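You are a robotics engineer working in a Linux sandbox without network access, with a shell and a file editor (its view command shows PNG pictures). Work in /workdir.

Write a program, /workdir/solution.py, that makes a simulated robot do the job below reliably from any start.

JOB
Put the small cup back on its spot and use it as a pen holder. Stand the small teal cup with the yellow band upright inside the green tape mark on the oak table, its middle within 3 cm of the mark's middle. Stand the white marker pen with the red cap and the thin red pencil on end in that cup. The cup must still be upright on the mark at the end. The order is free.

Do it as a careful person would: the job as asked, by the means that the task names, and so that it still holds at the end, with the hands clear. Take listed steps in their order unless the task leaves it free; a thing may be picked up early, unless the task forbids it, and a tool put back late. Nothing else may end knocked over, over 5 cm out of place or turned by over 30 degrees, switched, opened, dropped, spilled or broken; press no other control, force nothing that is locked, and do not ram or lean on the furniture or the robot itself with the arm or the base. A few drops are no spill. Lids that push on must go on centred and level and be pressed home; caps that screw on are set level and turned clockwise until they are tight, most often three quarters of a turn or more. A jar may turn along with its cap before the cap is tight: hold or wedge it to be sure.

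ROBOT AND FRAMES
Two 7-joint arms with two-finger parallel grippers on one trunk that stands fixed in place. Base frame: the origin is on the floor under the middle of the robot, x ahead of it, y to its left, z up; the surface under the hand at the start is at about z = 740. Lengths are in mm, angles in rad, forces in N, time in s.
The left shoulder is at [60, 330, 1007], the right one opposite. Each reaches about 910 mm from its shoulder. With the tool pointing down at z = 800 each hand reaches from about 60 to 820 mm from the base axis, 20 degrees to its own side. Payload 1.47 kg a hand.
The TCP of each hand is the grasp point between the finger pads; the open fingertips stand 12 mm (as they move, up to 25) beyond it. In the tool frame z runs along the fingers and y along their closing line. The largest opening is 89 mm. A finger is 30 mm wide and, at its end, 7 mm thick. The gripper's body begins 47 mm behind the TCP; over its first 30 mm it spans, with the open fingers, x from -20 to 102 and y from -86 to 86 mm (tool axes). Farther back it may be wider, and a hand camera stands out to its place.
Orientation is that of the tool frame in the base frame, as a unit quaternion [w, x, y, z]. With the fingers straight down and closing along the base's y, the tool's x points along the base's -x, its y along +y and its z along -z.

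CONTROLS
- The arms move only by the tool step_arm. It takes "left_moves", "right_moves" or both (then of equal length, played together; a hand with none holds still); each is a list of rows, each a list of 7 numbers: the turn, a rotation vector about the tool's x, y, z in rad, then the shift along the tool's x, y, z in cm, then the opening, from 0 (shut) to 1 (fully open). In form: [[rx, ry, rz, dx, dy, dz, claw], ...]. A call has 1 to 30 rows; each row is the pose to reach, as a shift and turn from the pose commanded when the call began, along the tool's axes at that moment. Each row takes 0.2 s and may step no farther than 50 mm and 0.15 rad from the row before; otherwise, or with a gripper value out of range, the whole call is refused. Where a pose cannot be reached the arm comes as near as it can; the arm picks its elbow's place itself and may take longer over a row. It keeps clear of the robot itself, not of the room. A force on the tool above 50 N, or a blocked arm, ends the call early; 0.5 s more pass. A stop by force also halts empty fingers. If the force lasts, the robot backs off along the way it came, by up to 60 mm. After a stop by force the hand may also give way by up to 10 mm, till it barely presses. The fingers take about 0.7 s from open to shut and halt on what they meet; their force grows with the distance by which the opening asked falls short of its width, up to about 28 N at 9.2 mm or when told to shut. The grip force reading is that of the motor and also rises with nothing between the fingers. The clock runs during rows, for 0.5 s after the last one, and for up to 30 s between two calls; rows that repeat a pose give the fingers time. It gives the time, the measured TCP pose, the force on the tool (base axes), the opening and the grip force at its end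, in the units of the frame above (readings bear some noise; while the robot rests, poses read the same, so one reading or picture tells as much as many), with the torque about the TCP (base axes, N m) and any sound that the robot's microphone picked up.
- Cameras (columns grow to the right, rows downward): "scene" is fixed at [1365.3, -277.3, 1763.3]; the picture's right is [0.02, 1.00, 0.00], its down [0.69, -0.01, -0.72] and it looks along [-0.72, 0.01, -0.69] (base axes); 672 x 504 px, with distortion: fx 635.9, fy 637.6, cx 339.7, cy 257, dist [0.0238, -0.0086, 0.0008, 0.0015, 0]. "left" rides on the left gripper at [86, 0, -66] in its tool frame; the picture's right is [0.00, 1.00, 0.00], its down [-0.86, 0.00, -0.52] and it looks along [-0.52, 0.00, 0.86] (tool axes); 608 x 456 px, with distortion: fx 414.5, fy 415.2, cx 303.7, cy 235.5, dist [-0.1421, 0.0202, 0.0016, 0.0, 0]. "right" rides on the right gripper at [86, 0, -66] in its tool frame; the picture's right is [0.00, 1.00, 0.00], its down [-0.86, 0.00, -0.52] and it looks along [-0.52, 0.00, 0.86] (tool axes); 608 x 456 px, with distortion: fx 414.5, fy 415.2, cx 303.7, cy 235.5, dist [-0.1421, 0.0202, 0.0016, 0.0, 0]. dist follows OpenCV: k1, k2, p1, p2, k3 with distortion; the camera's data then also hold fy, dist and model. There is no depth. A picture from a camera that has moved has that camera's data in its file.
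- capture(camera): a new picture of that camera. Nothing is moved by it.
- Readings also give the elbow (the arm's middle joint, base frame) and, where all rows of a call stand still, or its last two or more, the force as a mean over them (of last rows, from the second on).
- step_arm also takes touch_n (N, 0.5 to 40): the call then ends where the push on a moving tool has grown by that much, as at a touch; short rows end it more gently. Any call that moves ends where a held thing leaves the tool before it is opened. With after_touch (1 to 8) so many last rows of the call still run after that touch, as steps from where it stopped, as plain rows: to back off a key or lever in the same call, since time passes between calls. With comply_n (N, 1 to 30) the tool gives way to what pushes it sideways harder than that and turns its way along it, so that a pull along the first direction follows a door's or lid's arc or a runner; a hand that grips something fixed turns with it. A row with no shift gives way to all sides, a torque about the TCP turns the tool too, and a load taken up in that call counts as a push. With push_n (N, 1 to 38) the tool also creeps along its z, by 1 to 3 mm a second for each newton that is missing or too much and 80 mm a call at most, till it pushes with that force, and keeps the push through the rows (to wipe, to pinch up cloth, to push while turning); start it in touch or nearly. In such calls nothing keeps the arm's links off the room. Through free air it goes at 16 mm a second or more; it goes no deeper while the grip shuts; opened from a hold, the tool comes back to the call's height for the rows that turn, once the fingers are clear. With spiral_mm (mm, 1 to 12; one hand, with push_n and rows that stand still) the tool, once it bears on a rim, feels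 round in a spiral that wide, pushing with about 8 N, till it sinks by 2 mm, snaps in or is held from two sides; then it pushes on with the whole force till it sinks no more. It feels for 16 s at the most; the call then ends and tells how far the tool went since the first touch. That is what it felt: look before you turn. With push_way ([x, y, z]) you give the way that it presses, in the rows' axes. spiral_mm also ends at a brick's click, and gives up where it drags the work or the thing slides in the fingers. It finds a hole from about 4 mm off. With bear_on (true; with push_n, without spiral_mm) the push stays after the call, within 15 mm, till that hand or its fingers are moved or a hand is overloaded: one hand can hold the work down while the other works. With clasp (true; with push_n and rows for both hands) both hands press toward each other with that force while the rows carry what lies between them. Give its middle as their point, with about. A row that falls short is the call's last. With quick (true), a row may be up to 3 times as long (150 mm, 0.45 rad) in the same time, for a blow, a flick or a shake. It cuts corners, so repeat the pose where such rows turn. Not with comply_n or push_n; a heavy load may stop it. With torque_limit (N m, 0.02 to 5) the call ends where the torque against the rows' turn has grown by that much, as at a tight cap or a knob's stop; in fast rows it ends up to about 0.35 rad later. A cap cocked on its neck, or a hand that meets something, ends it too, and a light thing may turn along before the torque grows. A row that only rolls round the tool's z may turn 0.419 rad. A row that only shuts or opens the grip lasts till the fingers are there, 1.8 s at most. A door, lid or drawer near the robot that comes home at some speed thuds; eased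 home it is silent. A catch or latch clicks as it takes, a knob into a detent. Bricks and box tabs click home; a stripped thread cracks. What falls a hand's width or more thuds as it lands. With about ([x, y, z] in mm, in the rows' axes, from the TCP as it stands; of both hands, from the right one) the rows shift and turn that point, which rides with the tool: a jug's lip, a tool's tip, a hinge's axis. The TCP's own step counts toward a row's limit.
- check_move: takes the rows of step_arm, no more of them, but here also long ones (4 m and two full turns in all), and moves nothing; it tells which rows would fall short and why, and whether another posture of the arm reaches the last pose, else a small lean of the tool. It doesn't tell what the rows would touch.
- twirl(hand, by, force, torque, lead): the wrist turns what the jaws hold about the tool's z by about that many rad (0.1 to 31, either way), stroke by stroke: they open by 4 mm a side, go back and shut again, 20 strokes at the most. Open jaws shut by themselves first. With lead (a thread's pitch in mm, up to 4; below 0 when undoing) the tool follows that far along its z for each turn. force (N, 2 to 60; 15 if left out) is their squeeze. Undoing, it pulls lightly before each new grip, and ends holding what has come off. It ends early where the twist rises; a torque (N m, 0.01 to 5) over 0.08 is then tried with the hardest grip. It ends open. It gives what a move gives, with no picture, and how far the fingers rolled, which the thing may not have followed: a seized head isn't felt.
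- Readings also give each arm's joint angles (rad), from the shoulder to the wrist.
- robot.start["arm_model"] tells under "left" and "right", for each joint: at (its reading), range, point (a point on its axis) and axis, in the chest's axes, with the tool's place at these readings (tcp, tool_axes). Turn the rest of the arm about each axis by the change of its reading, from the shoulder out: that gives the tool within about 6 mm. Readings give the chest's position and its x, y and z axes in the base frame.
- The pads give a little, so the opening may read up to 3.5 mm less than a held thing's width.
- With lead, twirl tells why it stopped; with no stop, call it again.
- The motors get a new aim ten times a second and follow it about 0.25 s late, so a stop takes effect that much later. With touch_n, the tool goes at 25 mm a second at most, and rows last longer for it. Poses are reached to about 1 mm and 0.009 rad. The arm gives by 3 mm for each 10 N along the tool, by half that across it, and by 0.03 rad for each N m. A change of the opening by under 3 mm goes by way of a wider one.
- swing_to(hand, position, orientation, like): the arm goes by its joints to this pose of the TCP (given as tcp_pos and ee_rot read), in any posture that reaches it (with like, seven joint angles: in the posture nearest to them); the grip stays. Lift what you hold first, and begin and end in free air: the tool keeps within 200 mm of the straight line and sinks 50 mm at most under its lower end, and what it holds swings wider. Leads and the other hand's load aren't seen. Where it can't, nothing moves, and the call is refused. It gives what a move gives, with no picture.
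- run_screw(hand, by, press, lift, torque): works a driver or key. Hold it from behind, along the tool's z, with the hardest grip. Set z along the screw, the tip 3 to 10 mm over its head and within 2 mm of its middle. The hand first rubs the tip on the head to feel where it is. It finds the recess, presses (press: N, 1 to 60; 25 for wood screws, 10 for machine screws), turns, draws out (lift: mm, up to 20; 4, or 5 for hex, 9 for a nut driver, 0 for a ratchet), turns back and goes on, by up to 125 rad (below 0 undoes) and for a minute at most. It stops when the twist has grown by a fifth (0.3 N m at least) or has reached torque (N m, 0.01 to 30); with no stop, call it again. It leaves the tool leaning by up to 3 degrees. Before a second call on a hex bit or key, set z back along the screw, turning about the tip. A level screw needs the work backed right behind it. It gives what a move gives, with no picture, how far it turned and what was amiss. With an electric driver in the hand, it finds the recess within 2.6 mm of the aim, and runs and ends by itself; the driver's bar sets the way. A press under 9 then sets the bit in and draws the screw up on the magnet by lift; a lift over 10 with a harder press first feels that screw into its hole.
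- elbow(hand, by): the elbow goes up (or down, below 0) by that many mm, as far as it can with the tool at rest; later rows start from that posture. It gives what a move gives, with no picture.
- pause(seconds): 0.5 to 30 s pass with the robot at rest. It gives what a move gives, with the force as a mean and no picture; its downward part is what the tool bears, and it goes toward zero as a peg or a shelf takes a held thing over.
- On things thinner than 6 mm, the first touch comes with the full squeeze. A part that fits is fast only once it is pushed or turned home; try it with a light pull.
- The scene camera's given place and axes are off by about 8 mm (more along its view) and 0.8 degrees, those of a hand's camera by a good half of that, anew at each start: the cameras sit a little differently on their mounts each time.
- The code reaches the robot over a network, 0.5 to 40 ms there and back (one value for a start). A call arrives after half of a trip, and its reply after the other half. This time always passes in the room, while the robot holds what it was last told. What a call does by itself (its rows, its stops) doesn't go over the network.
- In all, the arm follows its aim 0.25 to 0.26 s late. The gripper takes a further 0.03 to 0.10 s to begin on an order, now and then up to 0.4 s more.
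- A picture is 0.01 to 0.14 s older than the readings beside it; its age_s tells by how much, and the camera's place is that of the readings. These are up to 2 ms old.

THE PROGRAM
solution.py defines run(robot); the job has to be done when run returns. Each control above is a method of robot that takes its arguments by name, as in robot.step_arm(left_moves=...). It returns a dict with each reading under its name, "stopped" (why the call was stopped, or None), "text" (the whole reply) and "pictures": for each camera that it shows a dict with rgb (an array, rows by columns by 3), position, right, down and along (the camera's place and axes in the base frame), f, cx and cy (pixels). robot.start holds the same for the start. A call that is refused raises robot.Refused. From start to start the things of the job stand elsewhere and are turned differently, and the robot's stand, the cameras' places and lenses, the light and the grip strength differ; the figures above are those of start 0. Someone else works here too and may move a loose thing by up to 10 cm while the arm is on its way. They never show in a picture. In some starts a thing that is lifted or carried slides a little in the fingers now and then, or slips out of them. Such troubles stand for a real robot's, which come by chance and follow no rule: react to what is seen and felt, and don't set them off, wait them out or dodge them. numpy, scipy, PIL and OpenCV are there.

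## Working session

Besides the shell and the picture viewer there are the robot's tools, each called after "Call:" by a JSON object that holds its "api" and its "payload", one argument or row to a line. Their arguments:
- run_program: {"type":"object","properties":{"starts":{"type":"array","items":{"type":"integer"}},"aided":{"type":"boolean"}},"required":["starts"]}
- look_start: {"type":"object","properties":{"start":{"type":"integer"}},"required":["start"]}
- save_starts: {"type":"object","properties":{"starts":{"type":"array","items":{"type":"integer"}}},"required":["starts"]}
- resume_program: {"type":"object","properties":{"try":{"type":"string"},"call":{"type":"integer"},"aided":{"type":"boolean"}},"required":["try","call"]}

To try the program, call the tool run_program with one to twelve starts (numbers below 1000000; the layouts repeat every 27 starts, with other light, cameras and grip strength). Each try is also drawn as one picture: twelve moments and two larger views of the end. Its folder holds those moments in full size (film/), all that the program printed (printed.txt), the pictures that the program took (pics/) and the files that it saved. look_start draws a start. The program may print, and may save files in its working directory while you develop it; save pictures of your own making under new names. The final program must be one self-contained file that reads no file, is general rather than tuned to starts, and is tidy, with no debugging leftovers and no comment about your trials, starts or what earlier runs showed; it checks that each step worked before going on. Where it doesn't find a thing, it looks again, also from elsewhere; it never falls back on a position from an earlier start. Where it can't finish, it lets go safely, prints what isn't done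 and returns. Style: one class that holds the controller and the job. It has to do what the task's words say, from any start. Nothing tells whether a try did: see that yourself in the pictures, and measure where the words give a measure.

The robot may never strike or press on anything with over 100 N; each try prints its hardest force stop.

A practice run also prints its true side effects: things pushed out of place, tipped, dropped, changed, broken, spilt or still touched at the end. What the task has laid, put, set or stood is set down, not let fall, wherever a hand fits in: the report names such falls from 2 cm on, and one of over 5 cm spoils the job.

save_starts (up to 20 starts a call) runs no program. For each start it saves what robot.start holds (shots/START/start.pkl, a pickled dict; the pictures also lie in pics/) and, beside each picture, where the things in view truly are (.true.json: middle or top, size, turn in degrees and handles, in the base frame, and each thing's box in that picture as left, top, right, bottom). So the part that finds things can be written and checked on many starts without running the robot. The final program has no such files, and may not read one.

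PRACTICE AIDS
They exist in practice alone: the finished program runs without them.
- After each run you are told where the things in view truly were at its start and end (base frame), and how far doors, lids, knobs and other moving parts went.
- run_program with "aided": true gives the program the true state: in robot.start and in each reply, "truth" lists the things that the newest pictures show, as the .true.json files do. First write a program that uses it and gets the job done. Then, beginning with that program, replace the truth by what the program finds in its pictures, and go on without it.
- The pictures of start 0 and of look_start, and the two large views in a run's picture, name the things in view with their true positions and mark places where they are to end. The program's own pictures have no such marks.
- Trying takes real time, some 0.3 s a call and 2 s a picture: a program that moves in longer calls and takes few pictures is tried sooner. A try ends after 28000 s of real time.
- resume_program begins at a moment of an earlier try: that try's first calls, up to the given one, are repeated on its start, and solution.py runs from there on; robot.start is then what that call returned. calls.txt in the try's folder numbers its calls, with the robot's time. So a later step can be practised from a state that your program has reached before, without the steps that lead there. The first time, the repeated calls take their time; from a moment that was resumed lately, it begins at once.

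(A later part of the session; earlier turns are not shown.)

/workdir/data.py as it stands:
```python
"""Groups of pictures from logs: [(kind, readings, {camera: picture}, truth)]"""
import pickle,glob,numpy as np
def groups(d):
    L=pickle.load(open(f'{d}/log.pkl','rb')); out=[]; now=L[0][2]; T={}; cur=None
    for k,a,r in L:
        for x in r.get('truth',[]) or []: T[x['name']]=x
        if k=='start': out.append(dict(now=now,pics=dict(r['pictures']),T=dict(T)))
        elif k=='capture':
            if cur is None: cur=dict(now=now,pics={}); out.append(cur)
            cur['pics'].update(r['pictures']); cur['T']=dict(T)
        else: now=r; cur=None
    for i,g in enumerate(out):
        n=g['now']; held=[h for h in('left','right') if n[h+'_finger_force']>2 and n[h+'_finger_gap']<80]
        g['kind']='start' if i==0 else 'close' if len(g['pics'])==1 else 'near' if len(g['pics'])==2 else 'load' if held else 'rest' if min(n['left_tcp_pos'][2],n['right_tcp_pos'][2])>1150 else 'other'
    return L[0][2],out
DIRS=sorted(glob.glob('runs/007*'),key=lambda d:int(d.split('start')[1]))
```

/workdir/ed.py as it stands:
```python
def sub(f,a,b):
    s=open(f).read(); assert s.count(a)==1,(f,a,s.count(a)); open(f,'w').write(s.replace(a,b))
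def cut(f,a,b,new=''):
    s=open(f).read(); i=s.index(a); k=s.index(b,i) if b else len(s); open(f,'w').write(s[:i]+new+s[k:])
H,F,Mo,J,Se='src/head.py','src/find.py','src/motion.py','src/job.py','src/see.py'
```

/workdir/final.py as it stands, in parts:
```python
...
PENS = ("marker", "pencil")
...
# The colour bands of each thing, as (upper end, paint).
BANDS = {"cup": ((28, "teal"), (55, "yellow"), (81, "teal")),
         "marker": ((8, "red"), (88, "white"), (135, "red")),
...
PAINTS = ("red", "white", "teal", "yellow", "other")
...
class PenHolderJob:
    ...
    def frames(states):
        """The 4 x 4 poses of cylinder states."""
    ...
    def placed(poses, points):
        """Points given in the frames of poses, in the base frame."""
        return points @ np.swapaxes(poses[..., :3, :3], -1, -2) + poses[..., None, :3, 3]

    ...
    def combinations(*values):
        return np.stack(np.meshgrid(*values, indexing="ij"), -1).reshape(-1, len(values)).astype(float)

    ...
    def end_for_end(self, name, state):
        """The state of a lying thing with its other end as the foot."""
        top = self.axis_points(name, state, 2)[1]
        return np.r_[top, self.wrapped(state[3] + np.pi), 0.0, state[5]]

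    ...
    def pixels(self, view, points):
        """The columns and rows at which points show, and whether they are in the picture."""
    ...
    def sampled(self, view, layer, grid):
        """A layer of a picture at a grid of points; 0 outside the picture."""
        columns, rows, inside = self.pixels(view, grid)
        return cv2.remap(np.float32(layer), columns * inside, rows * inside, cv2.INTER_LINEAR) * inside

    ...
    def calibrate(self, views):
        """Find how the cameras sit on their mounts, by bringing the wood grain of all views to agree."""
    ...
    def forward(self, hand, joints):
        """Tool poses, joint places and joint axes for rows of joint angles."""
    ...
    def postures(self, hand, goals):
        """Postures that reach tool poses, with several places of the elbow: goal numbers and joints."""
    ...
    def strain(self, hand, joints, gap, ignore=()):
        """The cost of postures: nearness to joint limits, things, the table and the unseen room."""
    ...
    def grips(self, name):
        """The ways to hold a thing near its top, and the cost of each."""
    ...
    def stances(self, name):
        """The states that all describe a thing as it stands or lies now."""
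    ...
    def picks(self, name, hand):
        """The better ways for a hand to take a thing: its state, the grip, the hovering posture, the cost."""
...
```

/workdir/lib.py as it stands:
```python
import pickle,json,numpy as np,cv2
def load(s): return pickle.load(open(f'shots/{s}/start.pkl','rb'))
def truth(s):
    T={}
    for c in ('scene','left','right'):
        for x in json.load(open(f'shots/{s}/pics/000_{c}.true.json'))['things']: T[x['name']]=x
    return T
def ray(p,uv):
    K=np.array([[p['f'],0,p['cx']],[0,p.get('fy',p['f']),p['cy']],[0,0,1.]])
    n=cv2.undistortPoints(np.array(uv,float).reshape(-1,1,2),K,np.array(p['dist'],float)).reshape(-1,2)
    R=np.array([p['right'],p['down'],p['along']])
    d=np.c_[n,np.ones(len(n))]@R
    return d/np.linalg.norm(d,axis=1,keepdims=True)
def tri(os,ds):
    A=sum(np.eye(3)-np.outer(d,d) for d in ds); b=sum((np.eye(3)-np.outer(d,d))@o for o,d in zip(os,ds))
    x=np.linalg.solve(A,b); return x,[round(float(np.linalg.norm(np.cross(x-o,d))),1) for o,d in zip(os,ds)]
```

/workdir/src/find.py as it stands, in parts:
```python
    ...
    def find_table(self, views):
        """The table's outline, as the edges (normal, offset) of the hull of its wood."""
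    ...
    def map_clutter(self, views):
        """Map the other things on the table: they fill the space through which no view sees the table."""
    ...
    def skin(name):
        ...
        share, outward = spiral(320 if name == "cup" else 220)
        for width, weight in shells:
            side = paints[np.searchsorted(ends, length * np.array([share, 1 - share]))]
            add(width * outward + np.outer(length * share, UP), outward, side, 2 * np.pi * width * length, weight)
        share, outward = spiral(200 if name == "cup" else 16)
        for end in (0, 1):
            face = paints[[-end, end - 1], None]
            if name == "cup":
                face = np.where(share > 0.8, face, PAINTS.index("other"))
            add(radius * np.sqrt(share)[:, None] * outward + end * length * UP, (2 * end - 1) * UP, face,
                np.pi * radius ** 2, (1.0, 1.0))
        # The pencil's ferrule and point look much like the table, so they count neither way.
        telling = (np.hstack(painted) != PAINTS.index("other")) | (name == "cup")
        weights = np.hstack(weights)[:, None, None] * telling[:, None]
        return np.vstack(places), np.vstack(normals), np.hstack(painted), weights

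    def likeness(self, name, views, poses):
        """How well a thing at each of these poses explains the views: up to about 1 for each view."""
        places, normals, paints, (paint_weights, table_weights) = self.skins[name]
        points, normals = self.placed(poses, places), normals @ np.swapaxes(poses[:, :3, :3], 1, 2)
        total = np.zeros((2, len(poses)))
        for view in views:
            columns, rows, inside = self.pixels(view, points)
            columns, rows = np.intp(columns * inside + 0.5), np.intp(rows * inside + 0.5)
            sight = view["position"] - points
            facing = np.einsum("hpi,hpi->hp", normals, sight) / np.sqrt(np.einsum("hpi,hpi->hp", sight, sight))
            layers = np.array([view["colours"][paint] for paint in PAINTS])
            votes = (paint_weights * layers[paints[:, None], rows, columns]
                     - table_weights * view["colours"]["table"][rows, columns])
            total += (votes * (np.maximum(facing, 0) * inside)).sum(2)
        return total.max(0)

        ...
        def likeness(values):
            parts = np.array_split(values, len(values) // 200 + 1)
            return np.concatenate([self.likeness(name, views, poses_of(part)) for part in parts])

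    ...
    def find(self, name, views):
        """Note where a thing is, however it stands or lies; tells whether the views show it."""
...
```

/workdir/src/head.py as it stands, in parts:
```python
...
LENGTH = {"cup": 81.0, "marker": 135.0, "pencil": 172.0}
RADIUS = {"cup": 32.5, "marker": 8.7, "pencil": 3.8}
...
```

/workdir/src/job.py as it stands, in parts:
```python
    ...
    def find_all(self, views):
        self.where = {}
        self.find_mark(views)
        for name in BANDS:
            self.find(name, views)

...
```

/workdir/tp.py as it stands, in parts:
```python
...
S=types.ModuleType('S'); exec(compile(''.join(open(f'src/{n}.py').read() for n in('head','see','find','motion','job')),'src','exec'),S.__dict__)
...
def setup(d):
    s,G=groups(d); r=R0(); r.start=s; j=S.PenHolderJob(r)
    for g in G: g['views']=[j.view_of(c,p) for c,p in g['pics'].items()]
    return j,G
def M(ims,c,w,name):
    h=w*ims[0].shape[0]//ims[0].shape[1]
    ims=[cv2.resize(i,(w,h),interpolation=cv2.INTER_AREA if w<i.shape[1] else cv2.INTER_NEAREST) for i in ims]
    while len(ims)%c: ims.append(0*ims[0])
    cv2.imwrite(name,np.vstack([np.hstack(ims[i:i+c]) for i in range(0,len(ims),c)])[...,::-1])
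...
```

Call:
{"api": "run_program", "payload": {
  "starts": [8,3,9,7,12,16,20,25,15,10,23,13],
  "aided": true
}}

```text
start 8: the program ran to its end; ended at 127 s after 98 calls; force stops 0; side effects: none; picture: runs/010_start8/film.png
truly, at the start (base frame, mm): small cup middle [883.0, -70.0, 780.0], turned -77.0 degrees; green tape mark top [617.0, 195.0, 740.0], turned 90.0 degrees; marker pen middle [637.0, -79.0, 749.0], turned -113.0 degrees; pencil middle [474.0, 148.0, 744.0], turned 82.0 degrees; foam windscreen middle [430.0, -133.0, 777.0], turned 154.0 degrees; microphone middle [376.0, -105.0, 768.0], turned 154.0 degrees; microphone mute button middle [344.0, -90.0, 783.0], slid to -0.0 (shut 0.0, open 2.0); black speaker middle [264.0, 169.0, 802.0], turned -38.0 degrees; red tomato tub middle [310.0, -530.0, 780.0], turned 120.0 degrees
truly, at the end (base frame, mm): small cup middle [904.0, -13.0, 780.0], turned -75.0 degrees; green tape mark top [617.0, 195.0, 740.0], turned 90.0 degrees; marker pen middle [637.0, -79.0, 749.0], turned -113.0 degrees; pencil middle [474.0, 148.0, 744.0], turned 82.0 degrees
truly, parts that move: microphone mute button slides from 0 (shut) to 2 (open) mm: -0 at the start, -0 to -0 on the way, -0 at the end; speaker volume up button slides from 0 (shut) to 2 (open) mm: -0 at the start, -0 to -0 on the way, -0 at the end
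Setback at 24 s: the cup is no longer where it was
Setback at 34 s: no hand can get at the cup
Setback at 46 s: no hand can get at the cup
Setback at 58 s: no hand can get at the cup
Setback at 69 s: no hand can get at the cup
Setback at 80 s: no hand can get at the cup
Setback at 92 s: no hand can get at the cup
Setback at 104 s: no hand can get at the cup
Setback at 115 s: no hand can get at the cup
Setback at 127 s: no hand can get at the cup
Not done: the cup wasn't seen standing on the mark.
Not done: the marker wasn't seen standing in the cup.
Not done: the pencil wasn't seen standing in the cup.
real 350 cpu 68

start 3: the program ran to its end; ended at 359 s after 263 calls; force stops 0; side effects: none; picture: runs/010_start3/film.png
truly, at the start (base frame, mm): small cup middle [379.0, -257.0, 780.0], turned 39.0 degrees; green tape mark top [633.0, -445.0, 740.0], turned -90.0 degrees; marker pen middle [372.0, -6.0, 749.0], turned 101.0 degrees; pencil middle [641.0, -182.0, 744.0], turned 127.0 degrees
truly, at the end (base frame, mm): small cup middle [633.0, -443.0, 780.0], turned -2.0 degrees; green tape mark top [633.0, -445.0, 740.0], turned -90.0 degrees; marker pen middle [632.0, -459.0, 809.0], turned 73.0 degrees; pencil middle [616.0, -460.0, 818.0], turned -113.0 degrees
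truly, parts that move: yellow pole clamp slides from -547 (shut) to 514 (open) mm: -0 at the start, -0 to -0 on the way, -0 at the end; clamp thumb screw turns from 0 (shut) to 180 (open) degrees: 0 at the start, 0 to 0 on the way, 0 at the end; microphone mute button slides from 0 (shut) to 2 (open) mm: -0 at the start, -0 to -0 on the way, -0 at the end
Setback at 74 s: the marker has left the fingers
Setback at 107 s: the marker has left the fingers
STAGING A1
STAGING A2
Done: the cup stands on its mark with the marker and the pencil in it.
real 801 cpu 80

start 9: the program ran to its end; ended at 265 s after 194 calls; force stops 0; side effects: cup tipped; picture: runs/010_start9/film.png
truly, at the start (base frame, mm): small cup middle [596.0, 269.0, 780.0], turned 164.0 degrees; green tape mark top [617.0, 195.0, 740.0], turned 90.0 degrees; marker pen middle [737.0, -239.0, 749.0], turned -24.0 degrees; pencil middle [386.0, 69.0, 744.0], turned -59.0 degrees; black speaker middle [264.0, 169.0, 802.0], turned -38.0 degrees; microphone mute button middle [344.0, -90.0, 783.0], slid to -0.0 (shut 0.0, open 2.0); foam windscreen middle [430.0, -133.0, 777.0], turned 154.0 degrees; microphone middle [376.0, -105.0, 768.0], turned 154.0 degrees
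truly, at the end (base frame, mm): small cup middle [615.0, 191.0, 780.0], turned -47.0 degrees; marker pen middle [604.0, -13.0, 749.0], turned -135.0 degrees; pencil middle [386.0, 69.0, 744.0], turned -59.0 degrees
truly, parts that move: microphone mute button slides from 0 (shut) to 2 (open) mm: -0 at the start, -0 to -0 on the way, -0 at the end; speaker volume up button slides from 0 (shut) to 2 (open) mm: -0 at the start, -0 to -0 on the way, -0 at the end
STAGING B
Setback at 144 s: the marker doesn't go all the way down
Setback at 182 s: the marker is no longer where it was
Setback at 245 s: the marker doesn't go all the way down
Not done: the marker wasn't seen standing in the cup.
Not done: the pencil wasn't seen standing in the cup.
real 643 cpu 46

start 7: the program ran to its end; ended at 230 s after 174 calls; force stops 0; side effects: cup tipped; picture: runs/010_start7/film.png
truly, at the start (base frame, mm): small cup middle [582.0, -298.0, 780.0], turned -74.0 degrees; green tape mark top [583.0, -394.0, 740.0], turned -90.0 degrees; marker pen middle [306.0, -188.0, 749.0], turned -59.0 degrees; pencil middle [730.0, -266.0, 744.0], turned -69.0 degrees
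truly, at the end (base frame, mm): small cup middle [583.0, -393.0, 780.0], turned 85.0 degrees; green tape mark top [583.0, -394.0, 740.0], turned -90.0 degrees; marker pen middle [512.0, 12.0, 749.0], turned 45.0 degrees; pencil middle [730.0, -266.0, 744.0], turned -69.0 degrees
truly, parts that move: microphone mute button slides from 0 (shut) to 2 (open) mm: -0 at the start, -0 to -0 on the way, -0 at the end
STAGING B
Setback at 134 s: the marker doesn't go all the way down
Setback at 211 s: the marker doesn't go all the way down
Not done: the marker wasn't seen standing in the cup.
Not done: the pencil wasn't seen standing in the cup.
real 601 cpu 40

start 12: the program ran to its end; ended at 191 s after 146 calls; force stops 0; side effects: none; picture: runs/010_start12/film.png
truly, at the start (base frame, mm): small cup middle [772.0, 149.0, 780.0], turned -94.0 degrees; green tape mark top [617.0, 195.0, 740.0], turned 90.0 degrees; marker pen middle [711.0, 12.0, 749.0], turned -160.0 degrees; pencil middle [437.0, 237.0, 744.0], turned -108.0 degrees; microphone mute button middle [344.0, -90.0, 783.0], slid to -0.0 (shut 0.0, open 2.0); foam windscreen middle [430.0, -133.0, 777.0], turned 154.0 degrees; microphone middle [376.0, -105.0, 768.0], turned 154.0 degrees; black speaker middle [264.0, 169.0, 802.0], turned -38.0 degrees
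truly, at the end (base frame, mm): small cup middle [616.0, 191.0, 780.0], turned -95.0 degrees; marker pen middle [616.0, 193.0, 813.0], turned -71.0 degrees; pencil middle [630.0, 212.0, 820.0], turned 24.0 degrees
truly, parts that move: microphone mute button slides from 0 (shut) to 2 (open) mm: -0 at the start, -0 to -0 on the way, -0 at the end; speaker volume up button slides from 0 (shut) to 2 (open) mm: -0 at the start, -0 to -0 on the way, -0 at the end
Setback at 60 s: the marker is no longer where it was
STAGING C1
Setback at 102 s: the marker has left the fingers
Setback at 133 s: the fingers missed the pencil
Done: the cup stands on its mark with the marker and the pencil in it.
real 463 cpu 49

start 16: the program ran to its end; ended at 187 s after 139 calls; force stops 0; side effects: none; picture: runs/010_start16/film.png
truly, at the start (base frame, mm): small cup middle [595.0, 286.0, 780.0], turned 97.0 degrees; green tape mark top [617.0, 195.0, 740.0], turned 90.0 degrees; marker pen middle [635.0, -238.0, 749.0], turned -110.0 degrees; pencil middle [430.0, 197.0, 744.0], turned 115.0 degrees; foam windscreen middle [430.0, -133.0, 777.0], turned 154.0 degrees; microphone mute button middle [344.0, -90.0, 783.0], slid to -0.0 (shut 0.0, open 2.0); microphone middle [376.0, -105.0, 768.0], turned 154.0 degrees; black speaker middle [264.0, 169.0, 802.0], turned -38.0 degrees
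truly, at the end (base frame, mm): small cup middle [617.0, 193.0, 780.0], turned 97.0 degrees; marker pen middle [616.0, 210.0, 811.0], turned -99.0 degrees; pencil middle [633.0, 210.0, 817.0], turned -111.0 degrees
truly, parts that move: microphone mute button slides from 0 (shut) to 2 (open) mm: -0 at the start, -0 to -0 on the way, -0 at the end; speaker volume up button slides from 0 (shut) to 2 (open) mm: -0 at the start, -0 to -0 on the way, -0 at the end; speaker power button slides from 0 (shut) to 2 (open) mm: -0 at the start, -0 to -0 on the way, -0 at the end
STAGING C2
Setback at 126 s: the pencil has left the fingers
Done: the cup stands on its mark with the marker and the pencil in it.
real 457 cpu 40

start 20: the program ran to its end; ended at 235 s after 173 calls; force stops 0; side effects: none; picture: runs/010_start20/film.png
truly, at the start (base frame, mm): small cup middle [574.0, 191.0, 780.0], turned 8.0 degrees; green tape mark top [617.0, 195.0, 740.0], turned 90.0 degrees; marker pen middle [683.0, -209.0, 749.0], turned 90.0 degrees; pencil middle [699.0, 33.0, 744.0], turned -148.0 degrees; foam windscreen middle [430.0, -133.0, 777.0], turned 154.0 degrees; microphone middle [376.0, -105.0, 768.0], turned 154.0 degrees; microphone mute button middle [344.0, -90.0, 783.0], slid to -0.0 (shut 0.0, open 2.0); black speaker middle [264.0, 169.0, 802.0], turned -38.0 degrees
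truly, at the end (base frame, mm): small cup middle [619.0, 193.0, 780.0], turned 111.0 degrees; green tape mark top [617.0, 195.0, 740.0], turned 90.0 degrees; marker pen middle [621.0, 210.0, 811.0], turned 95.0 degrees; pencil middle [641.0, 197.0, 817.0], turned 23.0 degrees
truly, parts that move: microphone mute button slides from 0 (shut) to 2 (open) mm: -0 at the start, -0 to -0 on the way, -0 at the end; speaker volume up button slides from 0 (shut) to 2 (open) mm: -0 at the start, -0 to -0 on the way, -0 at the end
Setback at 24 s: the cup is no longer where it was
STAGING D1
Setback at 98 s: the pencil has left the fingers
Setback at 178 s: the pencil has left the fingers
Done: the cup stands on its mark with the marker and the pencil in it.
real 564 cpu 58

start 25: the program ran to its end; ended at 230 s after 160 calls; force stops 0; side effects: none; picture: runs/010_start25/film.png
truly, at the start (base frame, mm): small cup middle [687.0, -101.0, 780.0], turned 95.0 degrees; green tape mark top [617.0, 194.0, 740.0], turned 90.0 degrees; marker pen middle [791.0, -236.0, 749.0], turned 40.0 degrees; pencil middle [428.0, 127.0, 744.0], turned -175.0 degrees; black speaker middle [264.0, 169.0, 802.0], turned -38.0 degrees; microphone mute button middle [344.0, -90.0, 783.0], slid to -0.0 (shut 0.0, open 2.0); foam windscreen middle [430.0, -133.0, 777.0], turned 154.0 degrees; microphone middle [375.0, -106.0, 768.0], turned 154.0 degrees
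truly, at the end (base frame, mm): small cup middle [617.0, 192.0, 780.0], turned 115.0 degrees; marker pen middle [622.0, 208.0, 811.0], turned -118.0 degrees; pencil middle [637.0, 202.0, 817.0], turned -133.0 degrees
truly, parts that move: microphone mute button slides from 0 (shut) to 2 (open) mm: -0 at the start, -0 to -0 on the way, -0 at the end; speaker volume up button slides from 0 (shut) to 2 (open) mm: -0 at the start, -0 to -0 on the way, -0 at the end
STAGING D2
Done: the cup stands on its mark with the marker and the pencil in it.
real 535 cpu 52

start 15: the program crashed; ended at 13 s after 11 calls; force stops 0; side effects: none; picture: runs/010_start15/film.png
truly, at the start (base frame, mm): small cup middle [673.0, 172.0, 780.0], turned 48.0 degrees; green tape mark top [617.0, 194.0, 740.0], turned 90.0 degrees; marker pen middle [754.0, -69.0, 749.0], turned -154.0 degrees; pencil middle [430.0, 133.0, 744.0], turned 140.0 degrees; foam windscreen middle [430.0, -133.0, 777.0], turned 154.0 degrees; black speaker middle [264.0, 169.0, 802.0], turned -38.0 degrees; microphone middle [375.0, -106.0, 768.0], turned 154.0 degrees; microphone mute button middle [344.0, -90.0, 783.0], slid to -0.0 (shut 0.0, open 2.0)
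truly, at the end (base frame, mm): small cup middle [673.0, 172.0, 780.0], turned 48.0 degrees; green tape mark top [617.0, 194.0, 740.0], turned 90.0 degrees; marker pen middle [754.0, -69.0, 749.0], turned -154.0 degrees; pencil middle [430.0, 133.0, 744.0], turned 140.0 degrees
truly, parts that move: microphone mute button slides from 0 (shut) to 2 (open) mm: -0 at the start, -0 to -0 on the way, -0 at the end; speaker volume up button slides from 0 (shut) to 2 (open) mm: -0 at the start, -0 to -0 on the way, -0 at the end
STAGING D3
real 51 cpu 8
Traceback (most recent call last):
  File "solution.py", line 1091, in run
    try: _run(Proxy())
         ~~~~^^^^^^^^^
  File "solution.py", line 1062, in run
    PenHolderJob(robot).run()
    ~~~~~~~~~~~~~~~~~~~~~~~^^
  File "solution.py", line 1047, in run
    went_through, finished = self.attempt(self.advance)
                             ~~~~~~~~~~~~^^^^^^^^^^^^^^
  File "solution.py", line 1033, in attempt
    return True, action(*arguments)
                 ~~~~~~^^^^^^^^^^^^
  File "solution.py", line 1018, in advance
    self.survey()
    ~~~~~~~~~~~^^
  File "solution.py", line 1115, in sv
    elif k=='D3' and once(k): drop(s,'pencil',lying('pencil',s.mark+[-175,-275],np.radians([154,-26]),25))
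                              ~~~~^^^^^^^^^^^^^^^^^^^^^^^^^^^^^^^^^^^^^^^^^^^^^^^^^^^^^^^^^^^^^^^^^^^^^^^^
  File "solution.py", line 1108, in drop
    s.take(n,*s.plan(n,to(goals)(n))); s.carry(to(goals)); slip(s); s.move(s.held[1],[s.shifted(s.aim[s.held[1]],UP)])
    ~~~~~~^^^^^^^^^^^^^^^^^^^^^^^^^^^
TypeError: Value after * must be an iterable, not NoneType

start 10: the program ran to its end; ended at 299 s after 212 calls; force stops 0; side effects: none; picture: runs/010_start10/film.png
truly, at the start (base frame, mm): small cup middle [787.0, 85.0, 780.0], turned 33.0 degrees; green tape mark top [617.0, 244.0, 740.0], turned 90.0 degrees; marker pen middle [670.0, -138.0, 749.0], turned 72.0 degrees; pencil middle [583.0, 341.0, 744.0], turned 13.0 degrees; microphone mute button middle [344.0, -40.0, 783.0], slid to -0.0 (shut 0.0, open 2.0); foam windscreen middle [430.0, -83.0, 777.0], turned 154.0 degrees; microphone middle [375.0, -56.0, 768.0], turned 154.0 degrees; black speaker middle [264.0, 219.0, 802.0], turned -38.0 degrees
truly, at the end (base frame, mm): small cup middle [616.0, 241.0, 780.0], turned 73.0 degrees; green tape mark top [617.0, 244.0, 740.0], turned 90.0 degrees; marker pen middle [626.0, 254.0, 810.0], turned -126.0 degrees; pencil middle [632.0, 225.0, 817.0], turned 156.0 degrees
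truly, parts that move: microphone mute button slides from 0 (shut) to 2 (open) mm: -0 at the start, -0 to -0 on the way, -0 at the end; speaker volume up button slides from 0 (shut) to 2 (open) mm: -0 at the start, -0 to -0 on the way, -0 at the end
STAGING D4
Setback at 34 s: the pencil has left the fingers
Setback at 110 s: the marker has left the fingers
Setback at 146 s: the marker has left the fingers
Setback at 184 s: the marker has left the fingers
Done: the cup stands on its mark with the marker and the pencil in it.
real 681 cpu 64

start 23: the program ran to its end; ended at 151 s after 116 calls; force stops 0; side effects: none; picture: runs/010_start23/film.png
truly, at the start (base frame, mm): small cup middle [597.0, 200.0, 780.0], turned 7.0 degrees; green tape mark top [617.0, 244.0, 740.0], turned 90.0 degrees; marker pen middle [611.0, 82.0, 749.0], turned 148.0 degrees; pencil middle [443.0, 291.0, 744.0], turned 157.0 degrees; foam windscreen middle [430.0, -83.0, 777.0], turned 154.0 degrees; microphone middle [375.0, -56.0, 768.0], turned 154.0 degrees; microphone mute button middle [344.0, -40.0, 783.0], slid to -0.0 (shut 0.0, open 2.0); black speaker middle [264.0, 219.0, 802.0], turned -38.0 degrees
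truly, at the end (base frame, mm): small cup middle [618.0, 243.0, 780.0], turned 67.0 degrees; green tape mark top [617.0, 244.0, 740.0], turned 90.0 degrees; marker pen middle [633.0, 246.0, 808.0], turned 31.0 degrees; pencil middle [627.0, 265.0, 819.0], turned 42.0 degrees
truly, parts that move: microphone mute button slides from 0 (shut) to 2 (open) mm: -0 at the start, -0 to -0 on the way, -0 at the end; speaker volume up button slides from 0 (shut) to 2 (open) mm: -0 at the start, -0 to -0 on the way, -0 at the end
STAGING Emarker
STAGING Epencil
Done: the cup stands on its mark with the marker and the pencil in it.
real 441 cpu 36

start 13: the program ran to its end; ended at 142 s after 106 calls; force stops 0; side effects: none; picture: runs/010_start13/film.png
truly, at the start (base frame, mm): small cup middle [612.0, -138.0, 780.0], turned -115.0 degrees; green tape mark top [617.0, 195.0, 740.0], turned 90.0 degrees; marker pen middle [784.0, -70.0, 749.0], turned -53.0 degrees; pencil middle [406.0, 58.0, 744.0], turned 52.0 degrees; microphone mute button middle [344.0, -90.0, 783.0], slid to -0.0 (shut 0.0, open 2.0); foam windscreen middle [430.0, -133.0, 777.0], turned 154.0 degrees; microphone middle [376.0, -105.0, 768.0], turned 154.0 degrees; black speaker middle [264.0, 169.0, 802.0], turned -38.0 degrees
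truly, at the end (base frame, mm): small cup middle [617.0, 192.0, 780.0], turned -95.0 degrees; green tape mark top [617.0, 195.0, 740.0], turned 90.0 degrees; marker pen middle [628.0, 201.0, 809.0], turned -146.0 degrees; pencil middle [641.0, 194.0, 819.0], turned 34.0 degrees
truly, parts that move: microphone mute button slides from 0 (shut) to 2 (open) mm: -0 at the start, -0 to -0 on the way, -0 at the end; speaker volume up button slides from 0 (shut) to 2 (open) mm: -0 at the start, -0 to -0 on the way, -0 at the end
STAGING Emarker
STAGING Epencil
Done: the cup stands on its mark with the marker and the pencil in it.
real 373 cpu 36
```

```bash
cd /workdir && export OMP_NUM_THREADS=1 && cat > t12.py <<'E'
from tp import *
ims=[]
for d in ('010_start9','010_start7'):
    j,G=setup(f'runs/{d}'); V=G[0]['views']+G[1]['views']+G[2]['views']; j.calibrate(V)
    R=[i for i,g in enumerate(G) if g['kind']=='rest']
    for g in (G[R[1]],G[R[1]+1],G[R[2]]):
      print(g['T']['small cup'])
      for v in g['views']:
        c,r,_=j.pixels(v,np.array([g['T']['small cup']['centre']])); c,r=int(c[0]),int(r[0]); w=int(130*v['lens'][0,0]/np.linalg.norm(v['position']-g['T']['small cup']['centre']))
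        C=v['colours']; m=sum(C[n][...,None]*np.array(x) for n,x in (('red',(255,0,0)),('table',(70,50,20)),('white',(200,200,255)),('teal',(0,180,180)),('yellow',(255,255,0))))
        for im in (g['pics'][v['camera']]['rgb'],np.uint8(m.clip(0,255))):
            ims.append(cv2.getRectSubPix(np.ascontiguousarray(im),(w,w),(c,r)))
M(ims,8,190,'v/a.png')
E
python t12.py;  sed 's/array//g; s/np.float64//g; s/  */ /g' runs/010_start9/notes.txt | grep "'cup', 'fit_[sl]" | head -6 | cut -c1-130
```

```text
{'name': 'small cup', 'centre': [538.0, 38.0, 773.0], 'size': [66.0, 66.0, 81.0], 'yaw': -110.0, 'tilt': 90, 'foot_top_z': [732.0, 814.0]}
{'name': 'small cup', 'centre': [538.0, 38.0, 773.0], 'size': [66.0, 66.0, 81.0], 'yaw': -110.0, 'tilt': 90, 'foot_top_z': [732.0, 814.0]}
{'name': 'small cup', 'centre': [615.0, 191.0, 780.0], 'size': [66.0, 66.0, 81.0], 'yaw': -47.0, 'tilt': 180, 'foot_top_z': [740.0, 821.0]}
{'name': 'small cup', 'centre': [542.0, -182.0, 773.0], 'size': [66.0, 66.0, 81.0], 'yaw': 10.0, 'tilt': 90, 'foot_top_z': [727.0, 819.0]}
{'name': 'small cup', 'centre': [542.0, -182.0, 773.0], 'size': [66.0, 66.0, 81.0], 'yaw': 10.0, 'tilt': 90, 'foot_top_z': [727.0, 819.0]}
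{'name': 'small cup', 'centre': [584.0, -393.0, 781.0], 'size': [66.0, 66.0, 81.0], 'yaw': 85.0, 'tilt': 180, 'foot_top_z': [740.0, 821.0]}
 12.9 fit ('cup', 'fit_standing', 5, 1.45, ([594.61, 268.52, 740. , -0. , 0. , 0. ]))
 12.9 fit ('cup', 'fit_lying', 5, -0.08, ([595.26, 313.94, 772.5 , -1.58, 0. , 1.57]))
 56.0 fit ('cup', 'fit_standing', 5, 0.63, ([534.9 , 37.35, 740. , -0. , 0. , 0. ]))
 56.0 fit ('cup', 'fit_lying', 5, 4.19, ([496.9 , 52.06, 772.5 , -0.36, 0. , 1.57]))
 96.1 fit ('cup', 'fit_standing', 5, 1.09, ([614.15, 189.11, 740. , -0. , 0. , 0. ]))
 96.1 fit ('cup', 'fit_lying', 5, -0.12, ([630.01, 238.04, 772.5 , -1.88, 0. , 1.57]))
```

View /workdir/v/a.png

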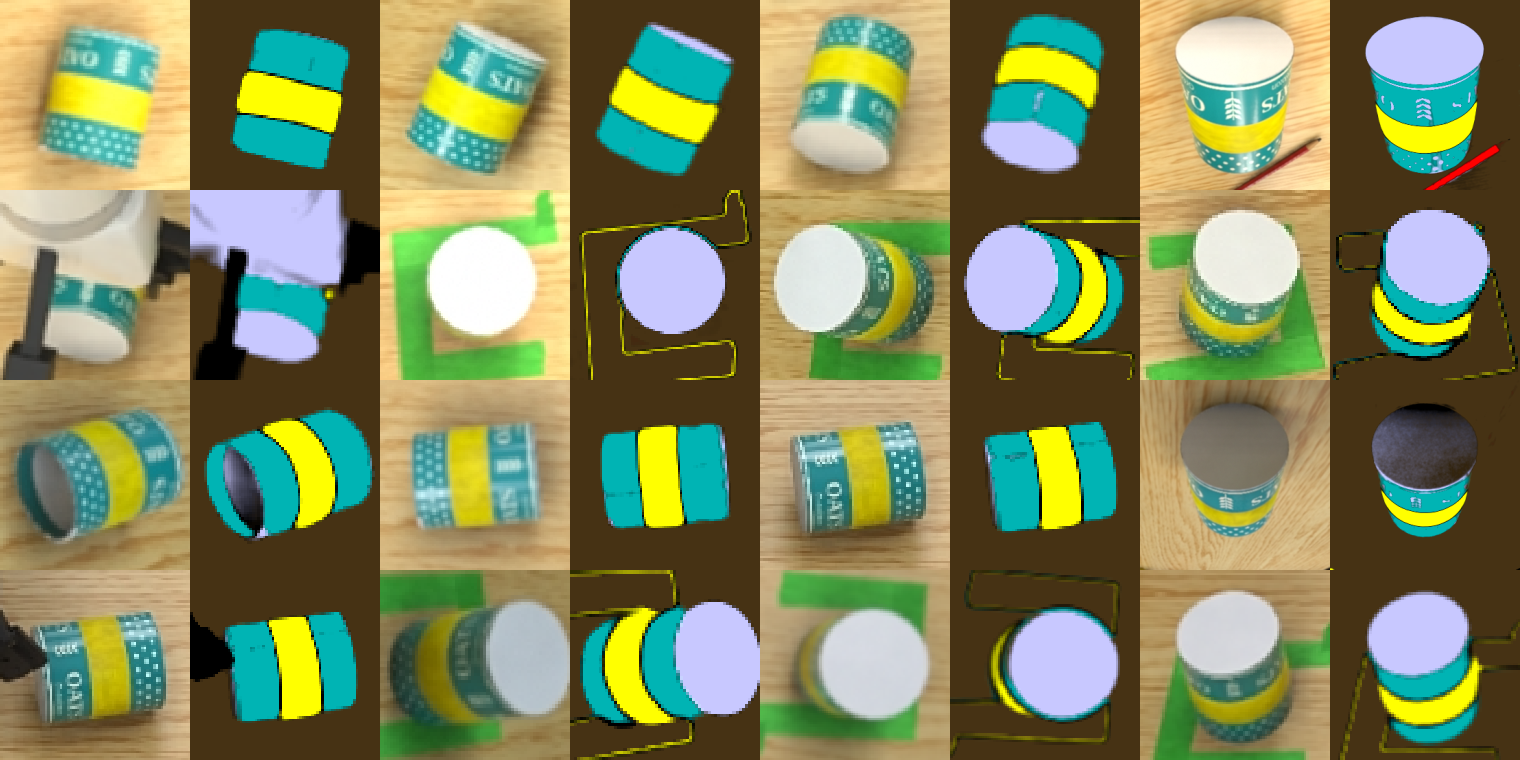

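```bash
cd /workdir && export OMP_NUM_THREADS=1 && python - <<'E'
from ed import *
sub(H,'((28, "teal"), (55, "yellow"), (81, "teal"))','((31, "teal"), (58, "yellow"), (81, "teal"))')
sub(F,'''                face = np.where(share > 0.8, face, PAINTS.index("other"))
''','''                face = np.where(share > 0.8, face, PAINTS.index("other")) if end else PAINTS.index("white")
''')
sub(F,'return total.max(0)','return total.max(0) if name in PENS else total[0]')
E
cat > t12.py <<'E'
from tp import *
for d in ('010_start9','010_start7'):
    j,G=setup(f'runs/{d}'); V=G[0]['views']+G[1]['views']+G[2]['views']; j.calibrate(V); j.find_table(V)
    R=[i for i,g in enumerate(G) if g['kind']=='rest']; V=G[R[1]-1]['views']+G[R[1]]['views']
    for _ in range(3):
        j.find('cup',V); s=j.where['cup']; print(s,j.likeness('cup',V,j.frames([s,j.end_for_end('cup',s)]))*100)
    P=j.placed(j.frames(s),np.c_[np.full(100,-32.5),np.zeros(100),np.arange(-10,90.)])[None]
    for v in V[2:]: print([np.arange(-9,90)[np.diff(j.sampled(v,v['colours'][c],P)[0]>.5)] for c in('yellow','table')])
j,G=setup('runs/010_start8'); V=G[0]['views']+G[1]['views']+G[2]['views']; j.calibrate(V); j.find_table(V); V=G[-2]['views']+G[-1]['views']; j.now=G[-1]['now']; j.find_all(V); j.map_clutter(V); print(j.where)
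for h in S.HANDS:
    st,(gr,gc)=j.stances('cup'),j.grips('cup'); a,b=j.combinations(range(len(st)),range(len(gr))).astype(int).T
    i,q=j.postures(h,j.frames(st[a])@gr[b]); print(h,len(i)); np.set_printoptions(precision=2)
    for k in range(0,len(i),3): print(np.degrees(st[a[i[k]],3]).round(),b[i[k]],q[k],j.strain(h,q[k],89,['cup']))
print(j.model['left']['range'])
q=np.tile([0,1.2,0,0,0,0,0.],(12,1)); q[:,3]=np.arange(12)*.1; pl=j.forward('left',q)[1]; print(np.linalg.norm(pl[:,5]-pl[:,1],axis=1), np.linalg.norm(j.forward('left',q)[0][0,:3,3]-pl[0,5]))
E
python t12.py
```

```text
[574.   23.4 772.5   2.8   0.    1.6] [454.8 355. ]
[574.6  23.7 772.5   2.8   0.    1.6] [455.4 352. ]
[574.5  23.3 772.5   2.8   0.    1.6] [455.9 350.4]
[array([32, 56]), array([ 0, 82])]
[array([31, 57]), array([-6, 82])]
[array([33, 58]), array([83])]
[ 550.4 -222.4  772.5    1.8    0.     1.6] [414.4 347.2]
[ 550.8 -222.5  772.5    1.8    0.     1.6] [413.6 341.9]
[ 550.9 -222.6  772.5    1.8    0.     1.6] [414.  340.2]
[array([30, 56]), array([0])]
[array([32, 58]), array([ 0, 83])]
[array([32, 57]), array([-2, 82])]
{'cup': array([906.1, -15.1, 740. ,  -0. ,   0. ,   0. ]), 'marker': array([ 614.3, -141.3,  748.7,    1.2,    0. ,    1.6]), 'pencil': array([464.1,  64. , 743.8,   1.4,   0. ,   1.6])}
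left 0
right 0
[[-3.05433, 3.05433], [-2.02458, 2.05949], [-3.05433, 3.05433], [-0.05236, 3.15905], [-3.05433, 3.05433], [-1.65806, 3.10669], [-3.05433, 3.05433]]
[635.94 641.54 645.56 647.97 648.77 647.97 645.55 641.53 635.92 628.73 619.99 609.7 ] 258.2353384027831
```

```bash
cd /workdir && export OMP_NUM_THREADS=1 && sed -i 's/((31, "teal"), (58, "yellow")/((32, "teal"), (57, "yellow")/' src/head.py && cat > reach.py <<'E'
from tp import *
j,G=setup('runs/010_start8'); V=G[0]['views']+G[1]['views']+G[2]['views']; j.calibrate(V); j.find_table(V); V=G[-2]['views']+G[-1]['views']; j.now=G[-1]['now']; j.find_all(V); j.map_clutter(V)
b=np.radians(15); D=range(700,921,20); print('          ',list(D))
for n in sys.argv[1:]:
    for f in (0,30,45,60,75,90,-60,-30) if n!='cup' else (0,):
        o=[]
        for d in D:
            c=np.array([60+d*np.cos(b),-330+d*np.sin(b)]); h=b+np.radians(f)
            j.where={n:np.r_[c,740,0,0,0] if n=='cup' else np.r_[c-S.LENGTH[n]/2*np.array([np.cos(h),np.sin(h)]),740+S.RADIUS[n],h,0,np.pi/2]}
            p=j.picks(n,'right'); o.append(f'{p[3].min():4.1f}' if p else '  - ')
        print(f'{n:6s} {f:3d}',*o)
E
(python reach.py marker cup > f1.txt & python reach.py pencil > f2.txt; wait; cat f1.txt f2.txt); python - <<'E'
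from lib import *
import numpy as np
for n in ('small cup','marker pen','pencil'):
    o=[]
    for s in range(27):
        x=truth(s)[n]; c=np.array(x['centre'][:2]); v=min((c-[60,330],c-[60,-330]),key=np.linalg.norm)
        o.append((round(np.linalg.norm(v)),round((x['yaw']-np.degrees(np.arctan2(v[1],v[0]))+90)%180-90),s))
    o.sort(); print(n,o[:4],o[-9:])
E
```

```text
           [700, 720, 740, 760, 780, 800, 820, 840, 860, 880, 900, 920]
marker   0  1.4  1.4  1.6  1.8  2.0  2.4  2.6  2.7  2.7  2.9  3.7   - 
marker  30  1.9  1.9  1.9  2.1  2.4  2.7  2.9  3.5  4.0  6.0 17.9   - 
marker  45  2.0  2.3  2.4  2.5  3.2  3.4  4.1  5.4  7.0   -    -    - 
marker  60  2.2  2.7  3.1  3.8  4.4  5.4  7.9   -    -    -    -    - 
marker  75  2.7  3.4  3.9  4.9  9.0   -    -    -    -    -    -    - 
marker  90  2.8  3.1  3.8   -    -    -    -    -    -    -    -    - 
marker -60  1.9  1.7  1.6  2.1  3.3  3.8  5.7   -    -    -    -    - 
marker -30  1.3  1.5  1.7  2.0  1.9  2.2  2.0  2.1  2.5  4.1  7.2   - 
cup      0  1.5  1.7  1.8  2.0  2.2  2.2  2.1  2.1  3.5  6.0   -    - 
           [700, 720, 740, 760, 780, 800, 820, 840, 860, 880, 900, 920]
pencil   0  1.5  1.4  1.6  1.8  2.1  2.5  2.7  2.9  4.2   -    -    - 
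pencil  30  1.7  2.0  2.0  2.1  2.6  2.8  3.4  5.8   -    -    -    - 
pencil  45  1.9  2.2  2.4  2.6  3.3  4.1   -    -    -    -    -    - 
pencil  60  2.1  2.7  3.1  4.3  6.3   -    -    -    -    -    -    - 
pencil  75  2.5  4.2  7.4   -    -    -    -    -    -    -    -    - 
pencil  90  2.7   -    -    -    -    -    -    -    -    -    -    - 
pencil -60  1.9  1.8  1.7  2.3  4.8   -    -    -    -    -    -    - 
pencil -30  1.3  1.5  1.7  2.0  1.9  2.3  2.2  4.1   -    -    -    - 
small cup [(246, -21, 0), (327, 26, 3), (350, -41, 1), (523, -78, 7)] [(641, -52, 24), (647, -75, 14), (668, 75, 25), (688, 44, 26), (735, -80, 12), (755, 76, 17), (760, -73, 19), (767, 52, 10), (863, 85, 8)]
marker pen [(284, -89, 7), (413, -73, 1), (450, 55, 3), (460, -33, 0)] [(725, 46, 12), (727, -32, 4), (737, 33, 25), (741, 5, 15), (751, 65, 14), (764, 63, 6), (769, -73, 13), (772, 12, 2), (796, 2, 21)]
pencil [(375, 75, 6), (385, -17, 23), (388, 86, 12), (393, -45, 16)] [(523, 12, 10), (559, -86, 19), (595, -76, 5), (600, -67, 3), (662, 7, 0), (663, 80, 11), (669, -36, 21), (673, -74, 7), (705, 57, 20)]
```

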